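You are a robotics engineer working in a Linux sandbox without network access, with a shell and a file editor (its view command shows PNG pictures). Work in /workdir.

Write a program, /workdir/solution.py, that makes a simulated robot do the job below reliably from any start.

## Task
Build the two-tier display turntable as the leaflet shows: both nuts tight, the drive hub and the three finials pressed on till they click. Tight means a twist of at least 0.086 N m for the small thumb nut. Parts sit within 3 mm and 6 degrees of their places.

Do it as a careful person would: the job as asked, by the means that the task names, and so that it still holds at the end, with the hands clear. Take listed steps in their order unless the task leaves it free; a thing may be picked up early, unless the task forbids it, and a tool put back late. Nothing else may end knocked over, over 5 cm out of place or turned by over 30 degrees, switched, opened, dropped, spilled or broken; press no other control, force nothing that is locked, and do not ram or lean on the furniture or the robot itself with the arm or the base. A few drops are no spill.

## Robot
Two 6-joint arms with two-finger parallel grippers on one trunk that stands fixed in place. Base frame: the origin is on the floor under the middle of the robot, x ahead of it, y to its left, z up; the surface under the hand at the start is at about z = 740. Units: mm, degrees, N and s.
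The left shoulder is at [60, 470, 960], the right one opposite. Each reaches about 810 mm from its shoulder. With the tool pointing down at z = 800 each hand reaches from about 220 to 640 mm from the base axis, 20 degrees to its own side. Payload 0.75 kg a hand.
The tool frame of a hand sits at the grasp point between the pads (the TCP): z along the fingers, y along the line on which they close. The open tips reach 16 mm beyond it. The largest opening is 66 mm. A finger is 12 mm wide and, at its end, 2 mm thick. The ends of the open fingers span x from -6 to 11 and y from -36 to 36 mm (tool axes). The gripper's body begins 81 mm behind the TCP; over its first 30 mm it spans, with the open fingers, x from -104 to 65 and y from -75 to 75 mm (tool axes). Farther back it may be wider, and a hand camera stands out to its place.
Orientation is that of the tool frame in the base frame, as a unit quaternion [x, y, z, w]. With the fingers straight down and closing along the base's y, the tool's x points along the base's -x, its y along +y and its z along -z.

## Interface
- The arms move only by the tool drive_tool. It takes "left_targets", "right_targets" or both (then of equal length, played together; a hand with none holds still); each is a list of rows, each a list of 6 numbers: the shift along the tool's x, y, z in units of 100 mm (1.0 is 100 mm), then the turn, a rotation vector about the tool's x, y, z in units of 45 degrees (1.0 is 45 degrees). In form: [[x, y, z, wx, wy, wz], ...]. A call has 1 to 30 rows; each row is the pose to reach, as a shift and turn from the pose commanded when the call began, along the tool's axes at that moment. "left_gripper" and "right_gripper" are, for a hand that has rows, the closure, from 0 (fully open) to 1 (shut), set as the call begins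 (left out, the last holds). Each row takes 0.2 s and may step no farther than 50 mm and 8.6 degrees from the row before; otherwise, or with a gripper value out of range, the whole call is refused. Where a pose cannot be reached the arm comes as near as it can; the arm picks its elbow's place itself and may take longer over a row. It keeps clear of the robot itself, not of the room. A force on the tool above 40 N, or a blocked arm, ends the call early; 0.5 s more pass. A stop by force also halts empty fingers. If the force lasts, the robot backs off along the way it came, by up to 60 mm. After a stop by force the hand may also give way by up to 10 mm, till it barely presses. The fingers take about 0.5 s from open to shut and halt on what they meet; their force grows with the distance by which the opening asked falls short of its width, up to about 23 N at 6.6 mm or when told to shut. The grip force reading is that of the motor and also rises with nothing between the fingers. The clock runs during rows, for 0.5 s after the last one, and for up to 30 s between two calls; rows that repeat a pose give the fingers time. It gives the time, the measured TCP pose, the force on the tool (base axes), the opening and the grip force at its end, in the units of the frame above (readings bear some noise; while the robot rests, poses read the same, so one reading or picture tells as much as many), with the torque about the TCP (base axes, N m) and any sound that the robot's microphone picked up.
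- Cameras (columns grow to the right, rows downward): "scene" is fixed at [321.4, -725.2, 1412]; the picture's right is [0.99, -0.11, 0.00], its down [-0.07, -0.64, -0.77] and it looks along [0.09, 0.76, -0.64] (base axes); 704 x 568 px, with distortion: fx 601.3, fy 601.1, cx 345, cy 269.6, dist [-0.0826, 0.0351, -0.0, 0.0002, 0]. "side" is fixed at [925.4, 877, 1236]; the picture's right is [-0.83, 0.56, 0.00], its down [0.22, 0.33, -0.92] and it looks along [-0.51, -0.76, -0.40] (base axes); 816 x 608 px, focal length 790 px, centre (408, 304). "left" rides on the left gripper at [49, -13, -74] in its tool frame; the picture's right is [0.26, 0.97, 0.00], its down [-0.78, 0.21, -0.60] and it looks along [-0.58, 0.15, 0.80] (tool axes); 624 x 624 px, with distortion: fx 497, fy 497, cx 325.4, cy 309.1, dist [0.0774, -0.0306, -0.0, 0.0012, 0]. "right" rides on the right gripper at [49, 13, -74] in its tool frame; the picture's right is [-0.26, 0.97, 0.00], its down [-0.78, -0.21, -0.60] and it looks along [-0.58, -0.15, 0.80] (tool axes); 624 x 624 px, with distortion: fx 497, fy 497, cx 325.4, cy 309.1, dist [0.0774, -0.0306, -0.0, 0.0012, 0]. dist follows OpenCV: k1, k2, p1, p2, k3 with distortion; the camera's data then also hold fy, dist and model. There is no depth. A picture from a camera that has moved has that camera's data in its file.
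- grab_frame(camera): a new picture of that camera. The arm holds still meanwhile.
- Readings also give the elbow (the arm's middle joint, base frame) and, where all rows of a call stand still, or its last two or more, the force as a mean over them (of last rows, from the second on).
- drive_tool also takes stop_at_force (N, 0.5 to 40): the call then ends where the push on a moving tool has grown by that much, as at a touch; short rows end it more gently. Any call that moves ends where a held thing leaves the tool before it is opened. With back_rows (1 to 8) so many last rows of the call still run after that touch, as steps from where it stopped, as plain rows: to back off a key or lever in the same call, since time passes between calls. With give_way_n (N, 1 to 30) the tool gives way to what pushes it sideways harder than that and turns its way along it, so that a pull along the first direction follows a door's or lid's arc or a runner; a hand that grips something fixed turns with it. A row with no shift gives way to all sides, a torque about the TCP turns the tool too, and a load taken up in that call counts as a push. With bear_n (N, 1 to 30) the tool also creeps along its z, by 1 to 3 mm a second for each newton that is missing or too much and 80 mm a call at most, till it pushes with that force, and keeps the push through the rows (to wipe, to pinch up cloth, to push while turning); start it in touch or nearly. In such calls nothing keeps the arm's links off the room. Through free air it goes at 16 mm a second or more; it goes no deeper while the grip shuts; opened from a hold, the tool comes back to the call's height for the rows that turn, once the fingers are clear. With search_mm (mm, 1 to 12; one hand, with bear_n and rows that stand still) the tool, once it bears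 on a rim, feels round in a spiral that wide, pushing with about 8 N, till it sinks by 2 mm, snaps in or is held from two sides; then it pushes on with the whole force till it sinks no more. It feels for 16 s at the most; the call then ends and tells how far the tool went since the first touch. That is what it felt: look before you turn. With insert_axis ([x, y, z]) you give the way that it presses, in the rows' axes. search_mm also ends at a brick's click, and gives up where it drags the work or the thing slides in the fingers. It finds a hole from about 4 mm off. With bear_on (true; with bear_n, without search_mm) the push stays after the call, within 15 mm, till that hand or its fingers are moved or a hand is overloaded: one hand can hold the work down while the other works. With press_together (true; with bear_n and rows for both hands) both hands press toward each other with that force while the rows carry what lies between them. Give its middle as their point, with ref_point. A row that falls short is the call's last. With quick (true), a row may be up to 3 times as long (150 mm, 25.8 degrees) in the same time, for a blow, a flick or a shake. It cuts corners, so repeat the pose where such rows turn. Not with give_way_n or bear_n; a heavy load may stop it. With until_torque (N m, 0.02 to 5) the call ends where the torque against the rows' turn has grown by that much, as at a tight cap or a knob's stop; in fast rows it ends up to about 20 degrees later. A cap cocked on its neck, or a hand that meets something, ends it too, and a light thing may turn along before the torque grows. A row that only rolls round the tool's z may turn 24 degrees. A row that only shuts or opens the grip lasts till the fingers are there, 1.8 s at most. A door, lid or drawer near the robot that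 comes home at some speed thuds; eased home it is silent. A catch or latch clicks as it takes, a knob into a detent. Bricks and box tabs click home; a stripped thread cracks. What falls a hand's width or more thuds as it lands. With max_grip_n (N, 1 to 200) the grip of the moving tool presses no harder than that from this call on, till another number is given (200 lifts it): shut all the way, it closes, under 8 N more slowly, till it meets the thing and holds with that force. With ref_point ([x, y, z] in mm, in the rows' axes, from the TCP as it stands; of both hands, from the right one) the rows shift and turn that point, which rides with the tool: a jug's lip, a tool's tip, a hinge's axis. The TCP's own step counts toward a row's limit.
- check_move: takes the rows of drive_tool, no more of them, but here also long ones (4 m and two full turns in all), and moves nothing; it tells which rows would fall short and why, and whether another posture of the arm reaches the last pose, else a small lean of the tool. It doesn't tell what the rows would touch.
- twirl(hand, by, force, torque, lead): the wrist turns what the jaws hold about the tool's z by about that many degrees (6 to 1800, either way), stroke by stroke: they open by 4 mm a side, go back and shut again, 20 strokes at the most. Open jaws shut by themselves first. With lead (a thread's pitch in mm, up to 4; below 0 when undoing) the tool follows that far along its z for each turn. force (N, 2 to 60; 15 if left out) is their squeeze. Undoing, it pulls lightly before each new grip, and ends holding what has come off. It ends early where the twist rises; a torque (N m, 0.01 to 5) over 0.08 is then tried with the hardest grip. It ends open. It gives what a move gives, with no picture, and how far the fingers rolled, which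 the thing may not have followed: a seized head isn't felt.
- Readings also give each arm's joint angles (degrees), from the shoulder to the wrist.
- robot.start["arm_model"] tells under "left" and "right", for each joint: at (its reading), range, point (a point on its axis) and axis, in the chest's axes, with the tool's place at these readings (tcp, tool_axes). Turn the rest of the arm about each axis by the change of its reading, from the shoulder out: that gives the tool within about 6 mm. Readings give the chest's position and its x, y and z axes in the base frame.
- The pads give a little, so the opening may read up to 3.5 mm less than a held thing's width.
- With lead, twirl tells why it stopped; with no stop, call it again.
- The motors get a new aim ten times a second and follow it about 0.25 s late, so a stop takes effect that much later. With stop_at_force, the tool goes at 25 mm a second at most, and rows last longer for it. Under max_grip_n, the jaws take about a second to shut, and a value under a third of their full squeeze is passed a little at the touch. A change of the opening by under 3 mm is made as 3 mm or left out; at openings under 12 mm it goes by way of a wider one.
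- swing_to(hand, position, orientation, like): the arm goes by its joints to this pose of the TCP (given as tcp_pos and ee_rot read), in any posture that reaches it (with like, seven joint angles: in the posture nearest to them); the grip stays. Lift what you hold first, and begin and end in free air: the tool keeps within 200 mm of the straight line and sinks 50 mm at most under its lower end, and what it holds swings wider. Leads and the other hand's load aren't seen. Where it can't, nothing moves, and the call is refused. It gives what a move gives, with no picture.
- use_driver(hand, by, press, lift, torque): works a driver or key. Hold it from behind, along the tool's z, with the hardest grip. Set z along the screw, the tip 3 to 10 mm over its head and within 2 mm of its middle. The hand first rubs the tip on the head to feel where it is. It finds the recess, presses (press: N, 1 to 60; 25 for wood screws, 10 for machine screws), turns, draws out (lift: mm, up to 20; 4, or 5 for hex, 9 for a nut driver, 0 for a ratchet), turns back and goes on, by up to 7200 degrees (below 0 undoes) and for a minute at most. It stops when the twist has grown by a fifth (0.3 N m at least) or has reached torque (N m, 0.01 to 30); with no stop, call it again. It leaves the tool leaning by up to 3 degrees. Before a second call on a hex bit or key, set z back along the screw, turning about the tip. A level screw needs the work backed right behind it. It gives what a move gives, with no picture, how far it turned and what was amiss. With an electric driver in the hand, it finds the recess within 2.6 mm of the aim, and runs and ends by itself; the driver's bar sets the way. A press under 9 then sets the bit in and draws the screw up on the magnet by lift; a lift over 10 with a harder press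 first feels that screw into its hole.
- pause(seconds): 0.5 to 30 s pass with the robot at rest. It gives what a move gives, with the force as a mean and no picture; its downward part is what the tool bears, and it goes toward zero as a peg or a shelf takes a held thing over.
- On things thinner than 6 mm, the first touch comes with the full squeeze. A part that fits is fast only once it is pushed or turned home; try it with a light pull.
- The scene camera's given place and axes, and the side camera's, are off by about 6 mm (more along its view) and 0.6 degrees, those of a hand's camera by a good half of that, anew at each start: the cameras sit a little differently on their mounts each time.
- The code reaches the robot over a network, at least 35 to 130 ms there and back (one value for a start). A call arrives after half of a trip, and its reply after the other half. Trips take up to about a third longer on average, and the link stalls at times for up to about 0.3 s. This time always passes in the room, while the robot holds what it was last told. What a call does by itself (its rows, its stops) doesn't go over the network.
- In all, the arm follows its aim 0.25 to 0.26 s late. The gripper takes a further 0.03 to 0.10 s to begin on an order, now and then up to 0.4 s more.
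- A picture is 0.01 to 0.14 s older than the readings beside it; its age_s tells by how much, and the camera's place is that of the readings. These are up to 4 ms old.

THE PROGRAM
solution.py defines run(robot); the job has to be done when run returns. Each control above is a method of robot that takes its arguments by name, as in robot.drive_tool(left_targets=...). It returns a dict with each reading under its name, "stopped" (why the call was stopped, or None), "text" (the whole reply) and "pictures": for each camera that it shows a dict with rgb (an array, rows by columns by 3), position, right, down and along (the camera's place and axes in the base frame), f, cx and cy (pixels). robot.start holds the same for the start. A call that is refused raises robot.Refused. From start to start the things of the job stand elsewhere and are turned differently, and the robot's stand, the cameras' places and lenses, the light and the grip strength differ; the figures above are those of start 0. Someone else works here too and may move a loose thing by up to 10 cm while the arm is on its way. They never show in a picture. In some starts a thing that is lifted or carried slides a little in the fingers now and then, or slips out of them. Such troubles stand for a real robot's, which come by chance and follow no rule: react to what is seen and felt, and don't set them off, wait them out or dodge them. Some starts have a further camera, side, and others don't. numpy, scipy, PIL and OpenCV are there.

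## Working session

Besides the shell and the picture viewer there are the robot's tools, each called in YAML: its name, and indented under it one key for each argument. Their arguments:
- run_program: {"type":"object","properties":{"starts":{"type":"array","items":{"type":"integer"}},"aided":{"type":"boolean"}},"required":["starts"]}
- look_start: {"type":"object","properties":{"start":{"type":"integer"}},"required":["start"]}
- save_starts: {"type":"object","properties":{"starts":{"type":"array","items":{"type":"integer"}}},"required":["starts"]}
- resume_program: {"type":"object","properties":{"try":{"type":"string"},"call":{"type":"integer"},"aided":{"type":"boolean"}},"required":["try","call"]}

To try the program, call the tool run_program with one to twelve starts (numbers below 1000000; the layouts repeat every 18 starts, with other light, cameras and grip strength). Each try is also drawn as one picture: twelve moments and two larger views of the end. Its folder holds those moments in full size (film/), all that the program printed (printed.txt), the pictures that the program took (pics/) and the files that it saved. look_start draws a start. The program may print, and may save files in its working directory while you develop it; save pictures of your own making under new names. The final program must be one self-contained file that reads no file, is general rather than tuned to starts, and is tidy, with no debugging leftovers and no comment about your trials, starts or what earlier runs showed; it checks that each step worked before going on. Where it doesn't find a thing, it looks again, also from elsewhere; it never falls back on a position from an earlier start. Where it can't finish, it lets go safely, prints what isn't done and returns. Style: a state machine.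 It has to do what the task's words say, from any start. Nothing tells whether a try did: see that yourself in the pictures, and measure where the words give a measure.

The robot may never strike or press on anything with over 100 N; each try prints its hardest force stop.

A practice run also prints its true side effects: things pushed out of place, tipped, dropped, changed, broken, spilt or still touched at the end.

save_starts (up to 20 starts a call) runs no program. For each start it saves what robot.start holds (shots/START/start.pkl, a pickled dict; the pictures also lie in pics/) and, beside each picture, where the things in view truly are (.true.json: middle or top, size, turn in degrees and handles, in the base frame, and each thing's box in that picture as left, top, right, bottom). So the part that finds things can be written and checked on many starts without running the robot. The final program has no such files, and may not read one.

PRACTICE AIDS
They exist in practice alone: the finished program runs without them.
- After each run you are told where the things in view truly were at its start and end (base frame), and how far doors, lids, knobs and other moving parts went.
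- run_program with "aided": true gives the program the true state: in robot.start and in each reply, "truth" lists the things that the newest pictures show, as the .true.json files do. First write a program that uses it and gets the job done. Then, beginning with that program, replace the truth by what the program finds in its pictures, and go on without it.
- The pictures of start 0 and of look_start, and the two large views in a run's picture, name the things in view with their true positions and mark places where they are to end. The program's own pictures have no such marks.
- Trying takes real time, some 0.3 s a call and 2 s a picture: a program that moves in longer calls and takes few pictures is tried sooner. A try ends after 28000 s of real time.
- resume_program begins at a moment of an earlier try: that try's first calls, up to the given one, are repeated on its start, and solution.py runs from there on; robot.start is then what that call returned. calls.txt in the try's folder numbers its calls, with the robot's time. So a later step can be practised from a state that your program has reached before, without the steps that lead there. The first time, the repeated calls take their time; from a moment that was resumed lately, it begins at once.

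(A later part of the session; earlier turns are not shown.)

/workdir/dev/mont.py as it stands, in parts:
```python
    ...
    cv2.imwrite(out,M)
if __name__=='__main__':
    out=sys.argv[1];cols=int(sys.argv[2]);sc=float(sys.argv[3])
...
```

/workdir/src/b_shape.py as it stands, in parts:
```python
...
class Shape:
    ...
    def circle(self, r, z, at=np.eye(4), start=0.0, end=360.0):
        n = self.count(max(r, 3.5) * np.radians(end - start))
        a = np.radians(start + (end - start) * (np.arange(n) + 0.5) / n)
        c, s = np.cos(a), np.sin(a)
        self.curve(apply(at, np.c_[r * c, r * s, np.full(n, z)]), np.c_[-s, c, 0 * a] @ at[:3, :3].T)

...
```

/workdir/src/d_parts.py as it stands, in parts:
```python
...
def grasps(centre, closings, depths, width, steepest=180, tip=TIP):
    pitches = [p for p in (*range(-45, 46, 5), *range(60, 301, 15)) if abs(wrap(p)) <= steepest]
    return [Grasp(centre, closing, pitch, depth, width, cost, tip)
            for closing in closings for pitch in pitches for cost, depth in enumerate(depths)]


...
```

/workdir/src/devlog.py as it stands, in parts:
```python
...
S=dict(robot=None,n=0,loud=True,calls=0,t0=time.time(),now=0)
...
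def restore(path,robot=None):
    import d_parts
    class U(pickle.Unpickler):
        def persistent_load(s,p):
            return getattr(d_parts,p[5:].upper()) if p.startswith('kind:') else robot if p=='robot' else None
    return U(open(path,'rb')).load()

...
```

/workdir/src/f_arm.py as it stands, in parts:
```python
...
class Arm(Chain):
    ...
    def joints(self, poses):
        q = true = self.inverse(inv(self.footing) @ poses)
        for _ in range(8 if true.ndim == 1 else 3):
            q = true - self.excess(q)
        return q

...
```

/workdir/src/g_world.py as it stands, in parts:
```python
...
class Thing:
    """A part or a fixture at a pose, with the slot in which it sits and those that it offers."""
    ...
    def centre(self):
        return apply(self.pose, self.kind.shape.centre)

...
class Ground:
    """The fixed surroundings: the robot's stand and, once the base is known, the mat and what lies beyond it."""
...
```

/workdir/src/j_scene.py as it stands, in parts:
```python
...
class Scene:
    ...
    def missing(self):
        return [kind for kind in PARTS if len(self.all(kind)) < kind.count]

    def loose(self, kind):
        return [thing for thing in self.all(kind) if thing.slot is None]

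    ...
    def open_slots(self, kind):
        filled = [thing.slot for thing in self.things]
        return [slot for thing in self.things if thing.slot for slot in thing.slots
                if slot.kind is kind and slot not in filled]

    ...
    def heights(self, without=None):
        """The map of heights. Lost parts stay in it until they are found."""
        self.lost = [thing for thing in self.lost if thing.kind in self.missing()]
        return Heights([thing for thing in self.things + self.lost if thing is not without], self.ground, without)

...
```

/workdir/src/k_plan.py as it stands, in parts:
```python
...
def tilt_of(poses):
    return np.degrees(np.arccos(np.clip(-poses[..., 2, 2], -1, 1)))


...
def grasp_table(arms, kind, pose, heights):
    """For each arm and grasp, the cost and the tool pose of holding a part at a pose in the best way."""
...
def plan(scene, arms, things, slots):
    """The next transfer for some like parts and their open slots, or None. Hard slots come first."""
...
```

```bash
cd /workdir && cat src/m_job.py src/devlog.py dev/head.py dev/full.py dev/survey.py dev/p1.py
```

```text
from l_work import *  # dev

# ---------------------------------------------------------------------------
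# The job, as a state machine
# ---------------------------------------------------------------------------

PATIENCE = 24
SNUG, TIGHT, PITCH = 0.055, 0.092, 0.7
NUT_GRIP = np.array([0.8, 0.0, 13.5])
# For pressing a part: the height of a point on its axis, how far from that the finger tips stay, and their opening.
PRESSES = {HUB: (14.64, 0.0, 0), FINIAL: (10.0, 8.45, 6)}
# Parts that can be knocked out of their slots until another kind of part covers them.
COVERS = {MOTOR: NUT, HUB: PLATTER, BRACKET: PLATTER, ROLLER: PLATTER, PILLAR: TIER, TIER: FINIAL, FINIAL: None}


class Job(Workplace):
    """Each state is a method that returns the next state, or None at the end."""

    def __init__(self, robot):
        super().__init__(robot)
        self.views, self.doubted, self.move, self.thing, self.hint = [], [], None, None, None
        self.progress, self.fruitless, self.searched, self.unsure = 0, 0, False, False

    def survey(self):
        """Looks over the table, and finds where each camera sits from the fingers."""
        for arm in self.arms:
            self.park(arm)
        for arm in self.arms:
            views = list(self.sweep_table(arm))
            mounts = sorted((fit_fingers(arm, view) for view in views), key=lambda found: -found[1])
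            change = np.median([to_twist(mount @ inv(arm.listed_mount)) for mount, _ in mounts[:5]], axis=0)
            arm.mount = arm.finger_mount = to_pose(change) @ arm.listed_mount
            self.views += [arm.register(view) for view in views]
        return self.calibrate

    def calibrate(self):
        """Finds the errors of the arms from views of the base and the upper tier."""
        sightings = []
        for kind in (BASE, TIER):
            view, fit = find_large(self.views, kind)
            sightings.append((view, Thing(kind, fit.pose), fit))
        base, tier = landmarks = [thing for _, thing, _ in sightings]
        for arm in self.arms[::-1]:
            self.views += self.circle_landmarks(arm, landmarks)
        for reach in (90, 12):
            sightings = sight_landmarks(self.views, landmarks, reach)
            for arm in self.arms:
                arm.balance = mat_balance([sighting for sighting in sightings if sighting[0].arm is arm])
            adjust(self.arms, landmarks, sightings)
            for view in self.views:
                view.arm.register(view)
        base.slot = Slot(BASE, None, base.pose, 0)
        self.scene.things, self.scene.ground = [base, Thing(FENCE, base.pose), tier], Ground(base.pose)
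        return self.take_stock

    def take_stock(self):
        self.scene.scan(self.views, self.views, True)
        for view in self.views:
            self.scene.chart(view)
        self.views = []
        return self.choose

    def choose(self):
        """Takes up the first step of the leaflet that is not done."""
        checkpoint(self)  # dev
        progress = sum(bool(thing.slot) + thing.fast for thing in self.scene.things)
        self.fruitless = 0 if progress > self.progress else self.fruitless + 1
        self.move, self.progress = None, max(progress, self.progress)
        if self.fruitless > PATIENCE:
            return self.finish
        if any([arm.has_heard('pop') for arm in self.arms]):
            self.unsure = True
            for thing in self.scene.placed(FINIAL if self.scene.placed(PLATTER) else HUB):
                thing.fast = False
        if self.unsure:
            return self.inspect
        if self.doubted:
            return self.check
        if self.scene.missing() and not self.searched:
            return self.search
        for kind, *_ in STEPS:
            if kind in self.skip: continue  # dev
            self.thing = next((thing for thing in self.scene.placed(kind) if not thing.fast), None)
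            if self.thing:
                return self.screw if kind is NUT else self.press
            slots, loose = self.scene.open_slots(kind), self.scene.loose(kind)
            if slots and not loose:
                self.fruitless += PATIENCE // 2
                return self.search
            if slots:
                self.move = plan(self.scene, self.arms, loose, slots)
                if self.move is None:
                    self.lose(loose[self.fruitless % len(loose)])
                    return self.choose
                return self.preview if kind in (HUB, PLATTER, TIER) and self.move.slot.final else self.approach
        return self.finish
    skip = ()  # dev

    def lose(self, thing):
        """Takes a part as missing, to be looked for near where it last was."""
        log('LOSE', thing.kind.name, thing.centre.round())  # dev
        self.scene.forget(thing)
        self.doubted = [other for other in self.doubted if other in self.scene.things]
        self.hint, self.searched = thing.centre, False

    def search(self):
        """Looks for the missing parts."""
        for series in self.search_rounds(self.hint):
            views = []
            for view in series:
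                views.append(view)
                self.scene.scan([view], views, False)
                self.scene.chart(view)
                if not self.scene.missing():
                    break
            if self.scene.missing() and views:
                self.scene.scan(views, views, True)
            if not self.scene.missing():
                break
        self.hint, self.searched = None, True
        return self.choose

    def preview(self):
        """Looks at a slot from where the hand will be, as the part in the hand will hide it."""
        move, parent = self.move, self.move.slot.parent
        goal = best_goal(move.arm, move, inv(move.grasp.pose), self.scene.heights(move.thing))
        if goal is not None:
            self.travel(move.arm, shift(z=move.slot.entry + 20) @ goal @ move.grasp.pose, FULL_OPENING)
            view = move.arm.look()
            self.scene.anchor(view, parent)
            if parent.kind is not PLATTER:
                self.scene.verify(view, parent)
        return self.approach

    def approach(self):
        """Hovers over the part and comes down to it, looking whether it still lies as planned."""
        move, arm, thing = self.move, self.move.arm, self.move.thing
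        opening = widest_opening(self.scene.heights(thing), move.tool, move.grasp.width)
        self.travel(arm, move.tool @ shift(z=-HOVER), opening)
        along = move.tool[:3, 2]
        above = min(apply(move.tool, TIP) @ along - (apply(thing.pose, thing.kind.shape.corners) @ along).min() + 5, 24)
        for stops in ((HOVER - 10, above), ()):
            expected = thing.pose
            if not self.scene.relocate(arm.look(), thing):
                self.scene.phantoms.append(thing.centre)
                self.lose(thing)
                return self.withdraw
            distance, angle = thing.kind.miss(thing.pose, expected)
            if distance > 5 or angle > 8:
                return self.withdraw
            move.tool, move.origin.offset = thing.pose @ inv(expected) @ move.tool, thing.pose
            if stops or distance > 1.2:
                arm.approach(move.tool, TIP, along, stops or (above,), 1.2)
        return self.grip

    def grip(self):
        """Shuts the fingers on the part and draws it out of where it lies."""
        move, arm, thing = self.move, self.move.arm, self.move.thing
        along = move.tool[:3, 2]
        if arm.creep(move.tool, TIP, along, 8) > 2.5:
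            return self.drop_grasp
        log('grip at', np.round(arm.error(move.tool, TIP, along), 2))  # dev
        arm.jaws(0)
        log('gripped', arm.width, move.grasp.width)  # dev
        move.held = inv(arm.pose) @ thing.pose
        if not move.holding:
            return self.drop_grasp
        arm.payload = thing.kind.mass
        if thing.kind in SEATS and arm.creep(shift(z=14) @ arm.pose, move.point, UP, 3.5, 7.5) > 4:
            return self.drop_grasp
        arm.shift_by(25 * UP)
        return self.carry

    def drop_grasp(self):
        """Gives up a grasp that does not work, leaving the part where it lies."""
        log('DROP GRASP')  # dev
        self.move.blame()
        return self.withdraw

    def withdraw(self):
        """Opens the fingers and draws them back."""
        arm, move = self.active, self.move
        arm.payload = 0.0
        if move:
            move.held = None
            arm.relax()
            arm.jaws(widest_opening(self.scene.heights(move.thing), arm.pose, move.grasp.width))
        arm.shift_by(-arm.pose[:3, 2] * HOVER)
        return self.choose

    def carry(self):
        """Takes the held part to above its slot, or back where it came from if it won't go there."""
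        move, arm, thing = self.move, self.move.arm, self.move.thing
        heights = self.scene.heights(thing)
        move.goal = best_goal(arm, move, move.held, heights) if move.tries < 4 else None
        if move.goal is None and move.slot is not move.origin:
            log('PUT BACK', move.tries)  # dev
            move.slot, move.tries = move.origin, 0
            move.blame()
            return self.carry
        if move.goal is None:
            thing.pose = shift(*(move.slot.pose - arm.pose @ move.held)[:2, 3]) @ arm.pose @ move.held
            move.goal = shift(z=self.scene.floor - thing.bottom) @ thing.pose
            move.slot.offset = move.goal
        self.travel(arm, shift(z=move.slot.entry + 16) @ move.target, carried=move)
        return self.aim

    def aim(self):
        """Looks at the held part and its slot, and lines them up."""
        move, arm, thing = self.move, self.move.arm, self.move.thing
        for stops in ((11, 5), (2,)):
            view, expected = arm.look(), move.held
            fit = fit_held(view, thing.kind, view.tool @ expected)
            if not move.holding:
                return self.recover
            if fit.score > 0.3:
                move.held = inv(view.tool) @ thing.kind.nearest(fit.pose, view.tool @ expected)
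            log('held', round(fit.score, 2), to_twist(move.held @ inv(expected)))  # dev
            thing.pose = view.tool @ move.held
            if self.scene.anchor(view, move.slot.parent, thing) is False and move.slot.final and not thing.failed:
                move.tries, self.unsure = 4, True
                return self.carry
            move.goal = thing.kind.nearest(move.slot.pose, move.goal)
            if thing.kind.miss(move.held, expected)[1] > 6:
                move.tries += 0.5
                return self.carry
            tolerance = 0.7 if stops == (2,) and move.slot.entry else 2.5
            arm.approach(self.dithered(), move.point, -UP, move.slot.entry + np.array(stops), tolerance)
        return self.insert

    def dithered(self):
        """The target of the move; after the second try, a little to one side of it."""
        return shift(*polar(0.9 * (self.move.tries >= 2), 100 * self.fruitless + 180 * self.move.tries)) @ self.move.target

    def insert(self):
        """Lowers the part into its slot, and lifts it again where it is held up."""
        move, arm, kind = self.move, self.move.arm, self.move.thing.kind
        rest = 4.5 * (kind is NUT and move.slot.final)
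        left = arm.creep(shift(z=rest - 0.8) @ self.dithered(), move.point, -UP, 3.5, 2.5 + 5 * move.slot.final) - 0.8 + rest
        log('inserted', np.round(arm.error(move.target, move.point, -UP), 2))  # dev
        entered = left < move.slot.entry - 3
        if entered and kind in PRESSES:
            move.thing.fast = arm.press(move.target, move.point, 2.5)
            return self.release
        if left < move.slot.leeway or not move.slot.entry or move.tries >= (2 if entered else 5):
            return self.release
        log('BLOCKED', round(left, 1))  # dev
        show(arm.look(), [(kind.shape, arm.pose @ move.held)], 'blocked')  # dev
        move.tries += 1
        arm.creep(shift(z=move.slot.entry + 2) @ move.target, move.point, UP, 4, 7.5)
        arm.step(shift(z=move.slot.entry + 16) @ move.target)
        return self.aim if move.tries < 4 else self.carry

    def release(self):
        """Lets go of the part."""
        move, thing = self.move, self.move.thing
        thing.pose = move.arm.pose @ move.held
        if move.slot.final:
            thing.slot, thing.pose = move.slot, shift(*(move.slot.pose - thing.pose)[:2, 3]) @ thing.pose
            self.doubted.append(thing)
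            self.unsure |= thing.kind in (ROLLER, PILLAR, FINIAL) and not self.scene.open_slots(thing.kind)
        self.withdraw()
        return self.check if move.slot.final else self.choose

    def check(self):
        """Looks closely whether a part is in its slot."""
        thing, view = self.doubted[-1], None
        for view in self.views_of(thing, self.move and thing.kind not in (PLATTER, TIER)):
            self.scene.anchor(view, thing.slot.parent, thing)
            if self.scene.verify(view, thing):
                self.doubted.pop().failed = []
                return self.choose
        log('NOT SEATED')  # dev
        self.unsure = True
        self.lose(thing)
        return self.choose

    def inspect(self):
        """Looks over the build from several sides: it may have been pushed, or parts knocked out of it."""
        scene, self.unsure = self.scene, False
        roots = scene.placed(BASE) + scene.placed(PLATTER)
        unseen = [thing for kind, cover in COVERS.items() if not scene.placed(cover) for thing in scene.placed(kind)]
        for view in self.look_around(np.mean([thing.centre for thing in unseen + roots], axis=0), 230, 3):
            if all([scene.anchor(view, root) for root in roots]):
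                unseen = [thing for thing in unseen if not scene.verify(view, thing)]
                if not unseen:
                    break
        self.doubted += [thing for thing in unseen if thing not in self.doubted]
        return self.choose

    def views_of(self, thing, from_here):
        if from_here:
            yield self.active.look()
        yield from self.look_around(thing.centre, 130 + 1.2 * thing.kind.shape.radius, 3)

    def screw(self):
        """Runs a nut down its stud, stroke by stroke, until it is seated and withstands the twist."""
        nut, snug, proofs = self.thing, False, 0
        arm, tool = stance(self.arms, nut.centre, NUT_GRIP, [-150], 24, self.scene.heights(nut))
        self.travel(arm, tool @ shift(z=-HOVER), 26)
        for stroke in range(18):
            height = max(nut.pose[2, 3] - nut.slot.pose[2, 3], 0)
            if stroke % 3 == 0 and not self.scene.anchor(arm.look(), nut.slot.parent, nut):
                self.unsure = True
                break
            nut.pose = shift(z=height) @ nut.slot.pose
            tool = shift(*(nut.centre - apply(tool, NUT_GRIP))) @ tool
            if not stroke:
                arm.approach(tool, NUT_GRIP, tool[:3, 2], (HOVER - 10, 14), 1.2)
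            arm.settle(tool, NUT_GRIP, 1.0)
            arm.jaws(0)
            if arm.width < 10:
                self.lose(nut)
                break
            start = arm.q[5]
            snug, proven = (arm.twist(28, TIGHT),) * 2 if snug else (arm.twist(300, SNUG), False)
            proofs = proofs + 1 if proven else 0
            nut.pose = shift(z=-PITCH * abs(arm.q[5] - start) / 360) @ nut.pose
            log('stroke', stroke, round(height, 2), snug, proofs, arm.width, round(abs(arm.q[5] - start)), arm.reply[arm.side + '_grip_force'])  # dev
            arm.jaws(24)
            if proofs == 2:
                return self.check_nut
            arm.roll(-150)
        return self.withdraw

    def check_nut(self):
        """Looks whether a nut that withstands the twist is down on the motor's ear."""
        nut, heights = self.thing, []
        self.withdraw()
        for view in self.views_of(nut, True):
            self.scene.anchor(view, nut.slot.parent, nut)
            if self.scene.gauge(view, nut, nut.slot):
                heights.append(nut.pose[2, 3] - nut.slot.pose[2, 3])
            if heights and min(heights) < 1.5:
                nut.pose, nut.fast = nut.slot.pose, True
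                break
        return self.choose

    def press(self):
        """Presses a part home with the finger tips. One that is down and does not yield is home already."""
        thing = self.thing
        height, reach, opening = PRESSES[thing.kind]
        tip = TIP + reach * UP
        arm, tool = stance(self.arms, apply(thing.pose, height * UP), tip, [-90, 90], opening, self.scene.heights(thing))
        self.travel(arm, shift(z=30) @ tool, opening)
        view = arm.look()
        self.scene.anchor(view, thing.slot.parent, thing)
        if not self.scene.verify(view, thing):
            self.doubted.append(thing)
            return self.choose
        tool = shift(*(apply(thing.pose, height * UP) - apply(tool, tip))) @ tool
        arm.approach(tool, tip, -UP, (20, 9, 3), 0.7)
        arm.creep(shift(z=-1.5) @ tool, tip, -UP, 3)
        down = (thing.pose - thing.slot.pose)[2, 3] < 0.8 and self.fruitless > 0
        thing.fast = arm.press(tool, tip, 5) or down
        arm.relax()
        arm.shift_by(30 * UP)
        self.doubted.append(thing)
        return self.choose

    def recover(self):
        """Goes on after a move was cut short or a part was lost."""
        arm, move = self.active, self.move
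        log('RECOVER')  # dev
        self.fruitless, self.unsure = self.fruitless + 1, True
        arm.relax()
        if move is None or move.held is None:
            return self.drop_grasp if move else self.withdraw
        arm.jaws(0)
        move.thing.pose = arm.pose @ move.held
        if not move.holding:
            self.lose(move.thing)
            return self.withdraw
        if norm((move.thing.pose - move.origin.pose)[:3, 3]) < 8 or self.fruitless > PATIENCE:
            return self.drop_grasp
        move.tries += 1
        arm.shift_by(15 * UP)
        return self.carry

    def finish(self):
        """Parks the arms and tells what is not done."""
        if self.active:
            self.park(self.active)
        for kind, *_ in STEPS:
            left = kind.count - sum(thing.fast for thing in self.scene.all(kind))
            if left:
                print(f'Not done: {left} of {kind.count} {kind.name} parts are not in place and fast.')
        return None


def run(robot):
    job = Job(robot)
    state = job.survey
    while state:
        try:
            state = state()
        except Stopped:
            state = job.recover
import pickle,os,time
import numpy as np
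np.set_printoptions(suppress=True,linewidth=200,precision=2)
S=dict(robot=None,n=0,loud=True,calls=0,t0=time.time(),now=0)
def log(*a):
    line=' '.join(str(x) for x in a)
    if S['robot'] is None:
        if S['loud']: print(line)
        return
    with open('log.txt','a') as f: f.write(f"[{S['calls']} {S['now']:.0f}s {time.time()-S['t0']:.0f}r] {line}\n")
def keep(view,picture):
    if S['robot'] is None: return
    os.makedirs('views',exist_ok=True)
    import cv2
    p={k:v for k,v in picture.items() if k!='rgb'};p['jpg']=cv2.imencode('.jpg',picture['rgb'][:,:,::-1],[1,97,cv2.IMWRITE_JPEG_SAMPLING_FACTOR,cv2.IMWRITE_JPEG_SAMPLING_FACTOR_444])[1]
    a=view.arm;view.number=S['calls']
    pickle.dump(dict(picture=p,side=a.side,width=a.width,offsets=a.offsets,mount=a.mount,drift=a.drift,footing=a.footing,balance=view.balance),open(f"views/{S['calls']:04d}.pkl",'wb'))
STD=('stops so far','t:','left_','right_','chest ','left joints','right joints')
def trace(arm):
    if S['robot'] is None: return
    r=arm.reply
    with open('trace.txt','a') as f: f.write(f"[{S['calls']} {r['t']:.1f}] {arm.side[0]} p{arm.pose[:3,3].round(1)} q{arm.q.round(2)} lag{(arm.q-arm.aim).round(2)} w{arm.width} F{r[arm.side+'_contact_force']} T{r[arm.side+'_wrist_torque']}\n")
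class Spy:
    def __init__(s,robot,calls=0):
        s.r=robot;s.start=robot.start;s.Refused=robot.Refused;S['robot']=s;S['calls']=calls;S['t0']=time.time()
    def __getattr__(s,name):
        if name.startswith('__'): raise AttributeError(name)
        f=getattr(s.r,name)
        def g(**k):
            try: o=f(**k)
            except s.Refused as e:
                log('REFUSED',name,str(e)[:300]);raise
            S['calls']+=1;S['now']=o.get('t',S['now'])
            extra=[l for l in o['text'].splitlines() if not l.startswith(STD)] if name!='grab_frame' else []
            if extra or o.get('stopped'): log('REPLY',name,o.get('stopped'),extra)
            return o
        return g
    def __reduce__(s): return (type(None),())
def checkpoint(job):
    if S['robot'] is None: return
    os.makedirs('ck',exist_ok=True)
    import io
    from d_parts import Kind
    from c_view import View
    class P(pickle.Pickler):
        def persistent_id(s,o):
            if isinstance(o,Kind): return 'kind:'+o.name
            if isinstance(o,View): return 'view'
            if isinstance(o,Spy): return 'robot'
    with open(f"ck/{S['calls']:04d}.pkl",'wb') as f: P(f).dump(job)
def restore(path,robot=None):
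    import d_parts
    class U(pickle.Unpickler):
        def persistent_load(s,p):
            return getattr(d_parts,p[5:].upper()) if p.startswith('kind:') else robot if p=='robot' else None
    return U(open(path,'rb')).load()

def show(view,bodies,label,half=45):
    if S['robot'] is None: return
    import cv2
    from a_geom import apply
    os.makedirs('dbg',exist_ok=True)
    im=(255*(np.clip(view.rgb,0,255)/255)**0.75).astype(np.uint8)[:,:,::-1].copy()
    for k,(s,p) in enumerate(bodies):
        e=view.edges(s,p,[b for b in bodies if b[1] is not p])
        for u in view.project(apply(p,e.points)): cv2.circle(im,(int(u[0]*16),int(u[1]*16)),14,[(0,0,255),(0,255,0),(255,0,255),(255,255,0)][min(k,3)],-1,cv2.LINE_AA,4)
    t=f"{S['calls']} {label}"
    cv2.putText(im,t,(3,18),0,0.6,(0,0,0),4);cv2.putText(im,t,(3,18),0,0.6,(0,255,255),1)
    cv2.imwrite(f"dbg/{S['calls']:04d}_{label.split()[0]}.jpg",im)
import os,sys
os.environ['OMP_NUM_THREADS']=os.environ['OPENBLAS_NUM_THREADS']='1'
sys.path.insert(0,'/workdir/src')
import devlog,m_job
from m_job import *
def resume(robot,run,n):
    spy=devlog.Spy(robot,n);job=devlog.restore(f'/workdir/runs/{run}/ck/{n:04d}.pkl',spy);return job
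def drive(job,state,until=None):
    while state and not (until and until(state)):
        try: state=state()
        except Stopped: state=job.recover
    return state
import sys;sys.path.insert(0,'/workdir/dev')
from head import *
def run(robot):
    job=Job(devlog.Spy(robot))
    drive(job,job.survey)
import sys;sys.path.insert(0,'/workdir/dev')
from head import *
def run(robot):
    job=Job(devlog.Spy(robot))
    drive(job,job.survey,lambda s:s==job.choose)
    devlog.checkpoint(job)
from t import *
for run in sys.argv[1:]:
    job=devlog.restore(sorted(glob.glob(f'runs/{run}/ck/*.pkl'))[-1]);sc=job.scene;t0=time.time();out=[];devlog.S['loud']=False
    for t in sc.things: t.failed=[];t.slot=None
    for kind,parent,offs in STEPS:
        slots=[Slot(kind,p,o) for p in sc.all(parent) for o in offs];n=0
        while slots:
            th=[t for t in sc.all(kind) if t.slot is None];tr=plan(sc,job.arms,th,slots);n+=1
            if tr is None or n>10:
                out.append(f'{kind.name.upper()}-FAIL{[t.centre.round().tolist() for t in th]}{[s.pose[:3,3].round().tolist() for s in slots]}')
                for t,s in zip(th,slots): t.pose=s.pose;t.slot=s
                break
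            c,T=grasp_table([tr.arm],kind,tr.slot.pose,sc.heights(tr.thing),kind is NUT);g=kind.grasps.index(tr.grasp)
            out.append(f"{kind.name[:3]}{'' if tr.slot.final else '*'}:{tr.arm.side[0]}{tilt_of(tr.tool):.0f}/{tr.arm.joints(tr.tool)[2]:.0f}>{tilt_of(T[0,g]):.0f}/{tr.arm.joints(T[0,g])[2]:.0f}")
            tr.thing.pose=tr.slot.pose
            if tr.slot.final: tr.thing.slot=tr.slot;slots.remove(tr.slot)
    print(run,round(time.time()-t0),' '.join(out))
```

```bash
cd /workdir && cat dev/t.py && cat > dev/p1.py <<'EOF'
from t import *
LAY={0:'031_start0',3:'031_start3',6:'031_start6',9:'031_start9',10:'031_start10',11:'031_start11',2:'030_start2',4:'030_start4',7:'030_start7',8:'030_start8',1:'026_start1',5:'026_start5',**{k:f'032_start{k}' for k in range(12,18)}}
def survey(n):
    os.makedirs('dev/surv',exist_ok=True)
    p=f'dev/surv/{n}.pkl'
    if not os.path.exists(p):
        import shutil;shutil.copy(sorted(glob.glob(f'runs/{LAY[n]}/ck/*.pkl'))[0],p)
    job=devlog.restore(p);sc=job.scene
    sc.ground=Ground(sc.all(BASE)[0].pose);sc.lost=[]
    for t in sc.things:
        t.slots=Thing(t.kind,t.pose).slots;t.mapped=None
    return job
if __name__=='__main__':
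  for n in (map(int,sys.argv[1:]) if sys.argv[1:] else range(18)):
    job=survey(n);sc=job.scene;t0=time.time();out=[];devlog.S['loud']=False
    if sc.missing(): out.append('MISSING '+str([k.name for k in sc.missing()]))
    for kind,*_ in STEPS:
        k=0
        while sc.open_slots(kind) and sc.loose(kind):
            slots,th=sc.open_slots(kind),sc.loose(kind)
            tr=plan(sc,job.arms,th,slots);k+=1
            if tr is None or k>12:
                out.append(f'{kind.name.upper()}-FAIL{[t.centre.round().astype(int).tolist() for t in th]}')
                for t,s in zip(th,slots): t.pose=s.pose;t.slot=s
                break
            K=tr.thing.kind
            c,T=grasp_table([tr.arm],K,tr.slot.pose,sc.heights(tr.thing));g=K.grasps.index(tr.grasp)
            out.append(f"{K.name[:3]}{'' if tr.slot.final else '*'}:{tr.arm.side[0]}{tilt_of(tr.tool):.0f}/{tr.arm.joints(tr.tool)[2]:.0f}>{tilt_of(T[0,g]):.0f}/{tr.arm.joints(T[0,g])[2]:.0f}")
            tr.thing.pose=T[0,g]@inv(tr.grasp.pose)
            if tr.slot.final: tr.thing.slot=tr.slot
    print(n,f'{time.time()-t0:.0f}s',' '.join(out),flush=True)
EOF
export OMP_NUM_THREADS=1; cd /workdir && PYTHONPATH=dev:src python dev/p1.py
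```

```text
import sys;sys.path.insert(0,'/workdir/src');sys.path.insert(0,'/workdir/dev')
import pickle,glob,time,json
from m_job import *
import devlog
from mont import mont
from d import pk,draw,top
class Fake:
    Refused=RuntimeError
    def __init__(s,n=1): s.start=pk(f'/workdir/shots/{n}/start.pkl')
def lview(f,arms=None):
    j=pk(f);p=j['picture'];p['rgb']=cv2.imdecode(p['jpg'],1)[:,:,::-1]
    if arms: a=arms[j['side']=='right']
    else:
        a=Arm(Fake(),j['side']);a.offsets,a.mount,a.drift,a.footing=j['offsets'],j['mount'],j.get('drift',a.drift),j.get('footing',a.footing)
    if not arms: a.balance=j.get('balance',a.balance)
    a.width=j['width'];v=a.view(p);v.number=int(f[-8:-4]);return v
def crop(v,P,half,things=(),sc=400,gam=0.75,text=None):
    c=v.project(np.array(P,float));r=max(half*v.f/np.linalg.norm(P-v.pose[:3,3]),6)
    im=cv2.resize(draw(v,list(things),sc/2/int(r),(*c,r),gam=gam),(sc,sc),interpolation=cv2.INTER_AREA)
    if text: cv2.putText(im,text,(3,14),0,0.45,(0,0,0),3);cv2.putText(im,text,(3,14),0,0.45,(0,255,255),1)
    return im
def load(run,n=None):
    job=devlog.restore(sorted(glob.glob(f'runs/{run}/ck/*.pkl'))[0] if n is None else f'runs/{run}/ck/{n:04d}.pkl');job.views=[lview(f,job.arms) for f in sorted(glob.glob(f'runs/{run}/views/*.pkl'))[:28]];return job
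def truth(start):
    out={}
    for f in glob.glob(f'shots/{start%18}/pics/*true.json'):
        j=json.load(open(f))
        for t in j if isinstance(j,list) else j['things']: out[(t['name'],*t['centre'])]=t
    return list(out.values())Traceback (most recent call last):
  File "/workdir/dev/p1.py", line 1, in <module>
    from t import *
  File "/workdir/dev/t.py", line 3, in <module>
    from m_job import *
  File "/workdir/src/m_job.py", line 1, in <module>
    from l_work import *  # dev
    ^^^^^^^^^^^^^^^^^^^^
  File "/workdir/src/l_work.py", line 1, in <module>
    from k_plan import *  # dev
    ^^^^^^^^^^^^^^^^^^^^
  File "/workdir/src/k_plan.py", line 1, in <module>
    from j_scene import *  # dev
    ^^^^^^^^^^^^^^^^^^^^^
  File "/workdir/src/j_scene.py", line 1, in <module>
    from i_spot import *  # dev
    ^^^^^^^^^^^^^^^^^^^^
  File "/workdir/src/i_spot.py", line 1, in <module>
    from h_find import *  # dev
    ^^^^^^^^^^^^^^^^^^^^
  File "/workdir/src/h_find.py", line 1, in <module>
    from g_world import *  # dev
    ^^^^^^^^^^^^^^^^^^^^^
  File "/workdir/src/g_world.py", line 1, in <module>
    from f_arm import *  # dev
    ^^^^^^^^^^^^^^^^^^^
  File "/workdir/src/f_arm.py", line 1, in <module>
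    from e_chain import *  # dev
    ^^^^^^^^^^^^^^^^^^^^^
  File "/workdir/src/e_chain.py", line 1, in <module>
    from d_parts import *  # dev
    ^^^^^^^^^^^^^^^^^^^^^
  File "/workdir/src/d_parts.py", line 1, in <module>
    from c_view import *  # dev
    ^^^^^^^^^^^^^^^^^^^^
  File "/workdir/src/c_view.py", line 1, in <module>
    from b_shape import *  # dev
    ^^^^^^^^^^^^^^^^^^^^^
  File "/workdir/src/b_shape.py", line 1, in <module>
    from a_geom import *  # dev
    ^^^^^^^^^^^^^^^^^^^^
  File "/workdir/src/a_geom.py", line 5, in <module>
    import cv2
ModuleNotFoundError: No module named 'cv2'
```

```bash
export OMP_NUM_THREADS=1; cd /workdir && echo $PYTHONPATH; python dev/p1.py
```

```text
  File "/workdir/dev/p1.py", line 15, in <module>
    job=survey(n);sc=job.scene;t0=time.time();out=[];devlog.S['loud']=False
  File "/workdir/dev/p1.py", line 4, in survey
    os.makedirs('dev/surv',exist_ok=True)
    ^^
NameError: name 'os' is not defined. Did you forget to import 'os'?
```

```bash
export OMP_NUM_THREADS=1; cd /workdir && sed -i '1a import os' dev/p1.py; python dev/p1.py
```

```text
0 8s mot:r30/41>30/40 nut:l0/106>0/55 nut:r45/76>45/56 hub:r35/91>35/42 bra:l20/61>20/51 bra:l0/142>0/48 bra:l5/121>5/54 bra:l5/115>5/71 rol:r0/104>15/60 rol:l33/60>29/106 rol:l15/53>15/106 rol*:r0/114>0/78 rol:l15/53>15/137 pla:l4/92>0/75 pil:l35/50>31/66 pil*:r10/78>10/51 pil:l35/50>31/73 pil:l45/42>41/91 TIER-FAIL[[592, -222, 778]] fin:r5/113>5/51 fin:r5/128>5/55 FINIAL-FAIL[[364, 62, 766]]
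1 7s mot:l5/72>5/52 nut:r40/69>40/45 nut:r30/63>30/49 hub:l5/98>5/60 bra:l20/100>20/50 bra:l0/144>0/47 bra:l5/122>5/52 bra:l5/134>5/70 rol:l33/59>30/109 rol:l15/53>15/128 rol:r0/112>15/50 rol*:r0/102>0/77 rol:l15/53>15/139 pla:l5/91>0/102 pil:l35/49>30/69 pil*:r10/76>10/48 pil:l35/49>30/85 pil:l45/45>40/84 TIER-FAIL[[589, -229, 777]] fin:r20/80>20/50 fin:r5/106>5/48 fin:r0/68>0/59
2 8s mot*:r25/50>25/102 mot:l20/50>20/97 nut:l0/57>0/66 nut:l10/53>10/69 hub:l30/65>30/48 bra:l6/139>5/58 bra:l25/89>25/70 bra:l5/143>5/74 bra:l0/130>0/78 rol:r15/102>21/62 rol:l30/59>30/126 rol:l15/60>15/136 rol:l0/61>1/135 pla:l15/99>15/48 pil:l35/42>35/60 pil:l15/50>15/109 pil:l25/48>25/96 TIER-FAIL[[549, -164, 773]] fin:r40/47>40/68 fin:r15/51>15/56 FINIAL-FAIL[[560, 74, 761]]
3 14s mot*:l35/42>35/96 mot:l0/126>0/60 nut:l20/49>20/62 nut:l0/99>0/70 hub*:r5/106>5/58 hub:l30/58>30/54 bra:l10/114>10/49 bra:l0/145>0/58 bra:l0/116>0/66 bra:l45/99>45/74 rol:l15/62>0/145 rol:l21/61>15/127 rol:r30/83>33/56 ROLLER-FAIL[[357, -134, 761]] PLATTER-FAIL[[561, 462, 765]] pil:l25/53>20/70 pil:l35/50>30/80 pil:l45/45>40/60 TIER-FAIL[[587, -174, 769]] fin:r15/55>15/56 fin:r0/67>0/51 FINIAL-FAIL[[279, -230, 757]]
4 11s mot:l15/51>15/108 nut:l15/55>15/85 nut:l0/74>0/87 hub*:r5/108>5/53 hub:l15/77>15/56 bra:l5/117>5/108 bra:l5/123>5/68 bra:l5/59>5/94 bra:l0/141>0/99 rol:l0/91>15/131 rol:l15/52>15/69 rol:l0/75>0/119 rol:l0/54>0/126 pla:l37/90>40/47 pil:l5/51>4/113 pil:l0/59>4/84 pil:l15/50>13/107 tie:l45/47>42/125 fin:l35/47>35/58 fin:r30/50>30/65 FINIAL-FAIL[[363, -122, 761]]
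5 10s mot:l35/43>35/106 nut:l0/106>0/78 nut*:r0/104>0/64 nut:l0/64>0/59 HUB-FAIL[[547, -27, 756]] bra:l5/141>5/50 bra:l5/87>5/88 bra:l0/103>0/65 bra:l0/126>0/75 rol:l15/56>0/126 rol:r0/95>30/49 rol:l0/66>0/137 rol:l21/54>15/116 pla:l41/55>35/42 pil:l25/47>21/77 pil:l35/45>29/77 pil:l15/48>11/94 TIER-FAIL[[593, -125, 771]] fin:r20/55>20/48 fin:r10/83>10/57 FINIAL-FAIL[[568, 61, 759]]
6 5s MISSING ['motor'] nut:l5/59>5/54 nut*:r0/65>0/74 nut:l0/57>0/66 bra:l15/117>15/53 bra:l5/135>5/61 bra:l5/115>5/79 bra:l0/141>0/62 rol:l15/59>0/141 rol:l33/54>30/76 rol:l21/57>15/130 rol*:r0/104>0/61 rol:l15/59>0/131
7 7s mot:l15/50>15/90 nut:l5/60>5/87 nut:l0/73>0/63 hub:l10/95>10/47 bra:l5/109>5/55 bra:l5/139>5/91 bra:l0/67>0/68 bra:l0/132>0/78 rol:l21/57>15/71 rol:l15/59>0/133 rol:l0/68>0/141 rol:l33/55>30/79 pla:l6/81>0/104 pil:l35/50>29/66 pil:l15/53>11/105 pil:l25/53>21/88 TIER-FAIL[[600, -119, 773]] fin:r10/102>10/58 FINIAL-FAIL[[575, 69, 759], [307, 96, 760]]
8 7s mot:l20/55>20/107 nut:l0/103>0/81 nut:l0/135>0/97 hub:l15/109>15/52 bra:l1/130>0/108 bra:l4/125>5/62 bra:l0/125>0/81 bra:l0/54>0/97 rol:l0/94>0/54 rol:l15/52>0/125 rol:l0/63>1/130 rol:l0/81>1/129 pla:l0/85>0/120 pil:l0/58>0/80 pil:l5/51>5/77 pil:l15/53>15/113 tie:l45/48>45/52 fin:l30/57>30/51 fin:r25/92>25/51 FINIAL-FAIL[[667, 126, 757]]
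9 9s MISSING ['nut'] MOTOR-FAIL[[574, -31, 771]] nut*:r0/84>0/80 nut:l0/56>0/69 hub:r30/65>30/39 bra:l10/55>10/48 bra:l5/131>5/81 bra:l0/140>0/57 bra:l1/139>0/65 rol:l21/60>15/63 rol:l15/62>0/140 rol:l33/57>30/112 rol*:r0/105>0/61 rol:l15/62>1/139 pla:l5/92>0/72 pil:l35/46>30/78 pil:l25/52>20/83 pil:l45/44>40/77 TIER-FAIL[[597, -166, 775]] fin:r25/84>25/52 fin:r15/69>15/56 fin:r0/65>0/51
10 9s mot*:r25/53>25/96 mot:r15/104>15/53 nut:r10/73>10/55 NUT-FAIL[[613, -60, 757]] hub:r30/76>30/44 bra:l20/134>20/55 bra:l35/80>35/45 bra:l1/121>0/54 bra:l19/116>20/50 rol:l33/47>30/105 rol*:r0/110>0/100 rol:l33/47>30/81 rol*:r0/119>0/100 rol:l33/47>30/77 rol*:r0/125>0/100 rol:l33/47>31/109 pla:l0/75>0/98 PILLAR-FAIL[[507, -211, 791], [507, -261, 791], [507, -161, 791]] TIER-FAIL[[597, -321, 774]] fin:r10/135>10/51 fin:r5/87>5/56 fin:r5/87>5/66
11 11s mot*:r4/86>5/59 mot:l20/52>20/71 nut:l10/54>10/91 nut:l25/56>25/60 hub*:l5/103>5/59 hub:r0/58>1/83 bra:l5/122>5/52 bra:l5/108>5/89 bra:l0/91>0/66 bra:l0/140>0/77 rol:l0/67>0/139 rol:l21/58>15/100 rol:l33/53>30/92 rol:l15/58>0/90 pla:l5/88>0/107 pil:l15/50>14/109 pil:l25/50>23/115 pil:l35/47>30/73 TIER-FAIL[[593, -121, 767]] fin:r35/80>35/51 fin:r25/84>25/55 fin:r10/61>10/53
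12 11s mot*:r13/91>15/55 mot:l5/49>5/65 nut:l25/41>25/58 nut:l30/52>30/62 hub*:l5/106>5/55 hub:r5/65>8/80 bra:l5/99>5/55 bra:l5/136>5/91 bra:l0/122>0/68 bra:l0/87>0/78 rol:l0/68>0/88 rol:l15/59>0/122 rol:l21/59>15/130 rol:r0/94>30/51 pla:l4/87>0/111 pil:l15/53>13/113 pil:l25/52>23/104 pil:l35/49>31/71 TIER-FAIL[[590, -128, 771]] fin:r35/71>35/51 fin:r25/97>25/55 fin:r10/75>10/54
13 12s MOTOR-FAIL[[612, 84, 767]] nut:l25/53>25/57 nut*:r0/53>0/63 nut:l0/60>0/57 hub*:r5/55>5/56 hub:l25/62>25/49 bra:l10/61>10/57 bra:l5/124>5/86 bra:l1/111>0/77 BRACKET-FAIL[[376, 304, 766]] rol:l21/44>15/109 rol:l15/52>15/68 rol:l0/53>1/112 rol:l0/73>0/128 PLATTER-FAIL[[573, 607, 765]] pil:l35/50>31/67 pil:l15/52>13/100 pil:l25/54>23/94 TIER-FAIL[[645, -66, 771]] fin:r40/66>40/51 fin:r25/59>25/54 FINIAL-FAIL[[708, 153, 758]]
14 12s MOTOR-FAIL[[651, 127, 766]] nut:l0/111>0/80 nut:l0/97>0/96 hub:l35/63>35/37 bra:l0/136>0/107 bra:l5/123>5/61 bra:l10/50>10/90 bra:l0/79>0/96 rol:l0/63>15/60 rol:l15/52>0/137 rol:l0/81>0/79 rol:l0/94>0/126 pla:l15/95>15/56 pil:l15/53>15/81 pil:l0/57>0/90 pil:l5/51>5/90 tie:l45/48>45/96 fin:l30/83>30/52 fin:r25/88>25/55 FINIAL-FAIL[[301, -76, 758]]
15 8s mot:l25/44>25/64 nut:l25/42>25/61 nut*:r0/101>0/70 nut:l0/67>0/58 hub:l35/54>35/73 bra:l20/57>20/74 bra:l5/112>5/88 bra:l1/144>0/64 bra:l0/98>0/75 rol:l33/49>30/71 rol:l0/65>1/145 rol:l21/54>15/102 rol:l15/56>0/115 pla:l35/97>35/53 pil:l15/47>15/105 pil:l40/51>40/55 pil:l25/47>25/96 tie*:r40/58>40/48 tie:l45/50>45/69 fin:r20/99>20/49 fin:r5/89>5/49 FINIAL-FAIL[[674, 109, 758]]
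16 13s mot*:r8/84>10/56 mot:l10/52>10/70 nut:l5/51>5/85 nut:l0/118>0/61 HUB-FAIL[[565, 11, 754]] bra:l5/137>5/52 bra:l5/105>5/89 bra:l0/132>0/66 bra:l0/97>0/77 rol:l15/57>0/97 rol:l33/53>30/115 rol:l21/56>15/121 rol:l0/67>0/133 pla:l28/59>30/48 pil:l35/46>31/84 pil:l15/51>12/85 pil:l25/51>23/110 TIER-FAIL[[600, -125, 768]] fin:r15/50>15/64 FINIAL-FAIL[[617, 99, 755], [608, -8, 756]]
17 13s mot*:r10/91>10/53 mot:l10/52>10/82 nut:l0/51>0/93 nut*:r30/53>30/59 nut:l0/79>0/76 hub*:l20/52>20/60 hub:r5/53>5/79 bra:l5/130>5/56 bra:l5/94>5/100 bra:l0/122>0/77 bra:l0/122>0/93 rol:l0/60>0/122 rol:l0/78>0/123 rol:l15/49>0/96 rol:l0/92>0/134 pla:l15/69>20/49 pil:l5/62>4/70 pil:l10/56>7/100 pil:l15/48>10/79 tie:l45/42>51/54 FINIAL-FAIL[[660, 81, 758], [691, 119, 759], [632, 140, 758]]
```

```bash
cd /workdir && cat > dev/p2.py <<'EOF'
from p1 import *
def pic(job,scale=0.8,label=''):
    sc=job.scene;H=sc.heights().map
    x0,x1,y0,y1=200,800,-560,760
    sub=H[x0-MAP_CORNER[0]:x1-MAP_CORNER[0],y0-MAP_CORNER[1]:y1-MAP_CORNER[1]]-sc.floor
    im=cv2.applyColorMap(np.uint8(np.clip(sub*2.5+20*(sub>0.5),0,255)),cv2.COLORMAP_TURBO)
    im[sub<0.5]=90
    for (x,y) in CELLS[sc.bare>0]:
        if x0<=x<x1-5 and y0<=y<y1-5:
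            b=im[x-x0:x-x0+5,y-y0:y-y0+5];b[sub[x-x0:x-x0+5,y-y0:y-y0+5]<0.5]=200
    for a in job.arms:
        for r,c in ((560,(0,160,0)),(660,(0,120,255)),(720,(0,0,255))):
            cv2.circle(im,(int(a.shoulder[1]-y0),int(a.shoulder[0]-x0)),r,c,1,cv2.LINE_AA)
    im=np.ascontiguousarray(im[::-1,::-1])
    for t in sc.things:
        if t.kind in PARTS and t.kind not in SEATS:
            cv2.putText(im,t.kind.name[:3],(int(y1-t.centre[1]+10),int(x1-t.centre[0]-8)),0,0.6,(0,0,0),2)
    cv2.putText(im,label,(10,40),0,1.3,(0,0,255),3)
    return cv2.resize(im,None,fx=scale,fy=scale,interpolation=cv2.INTER_AREA)
if __name__=='__main__':
    ns=list(map(int,sys.argv[1:]))
    ims=[pic(survey(n),0.62,str(n)) for n in ns]
    rows=[np.hstack(ims[i:i+2]) for i in range(0,len(ims),2)]
    cv2.imwrite('pics/lay.png',np.vstack(rows))
EOF
export OMP_NUM_THREADS=1; python dev/p2.py 0 3 10 13 14 17
```

```text
(no output)
```

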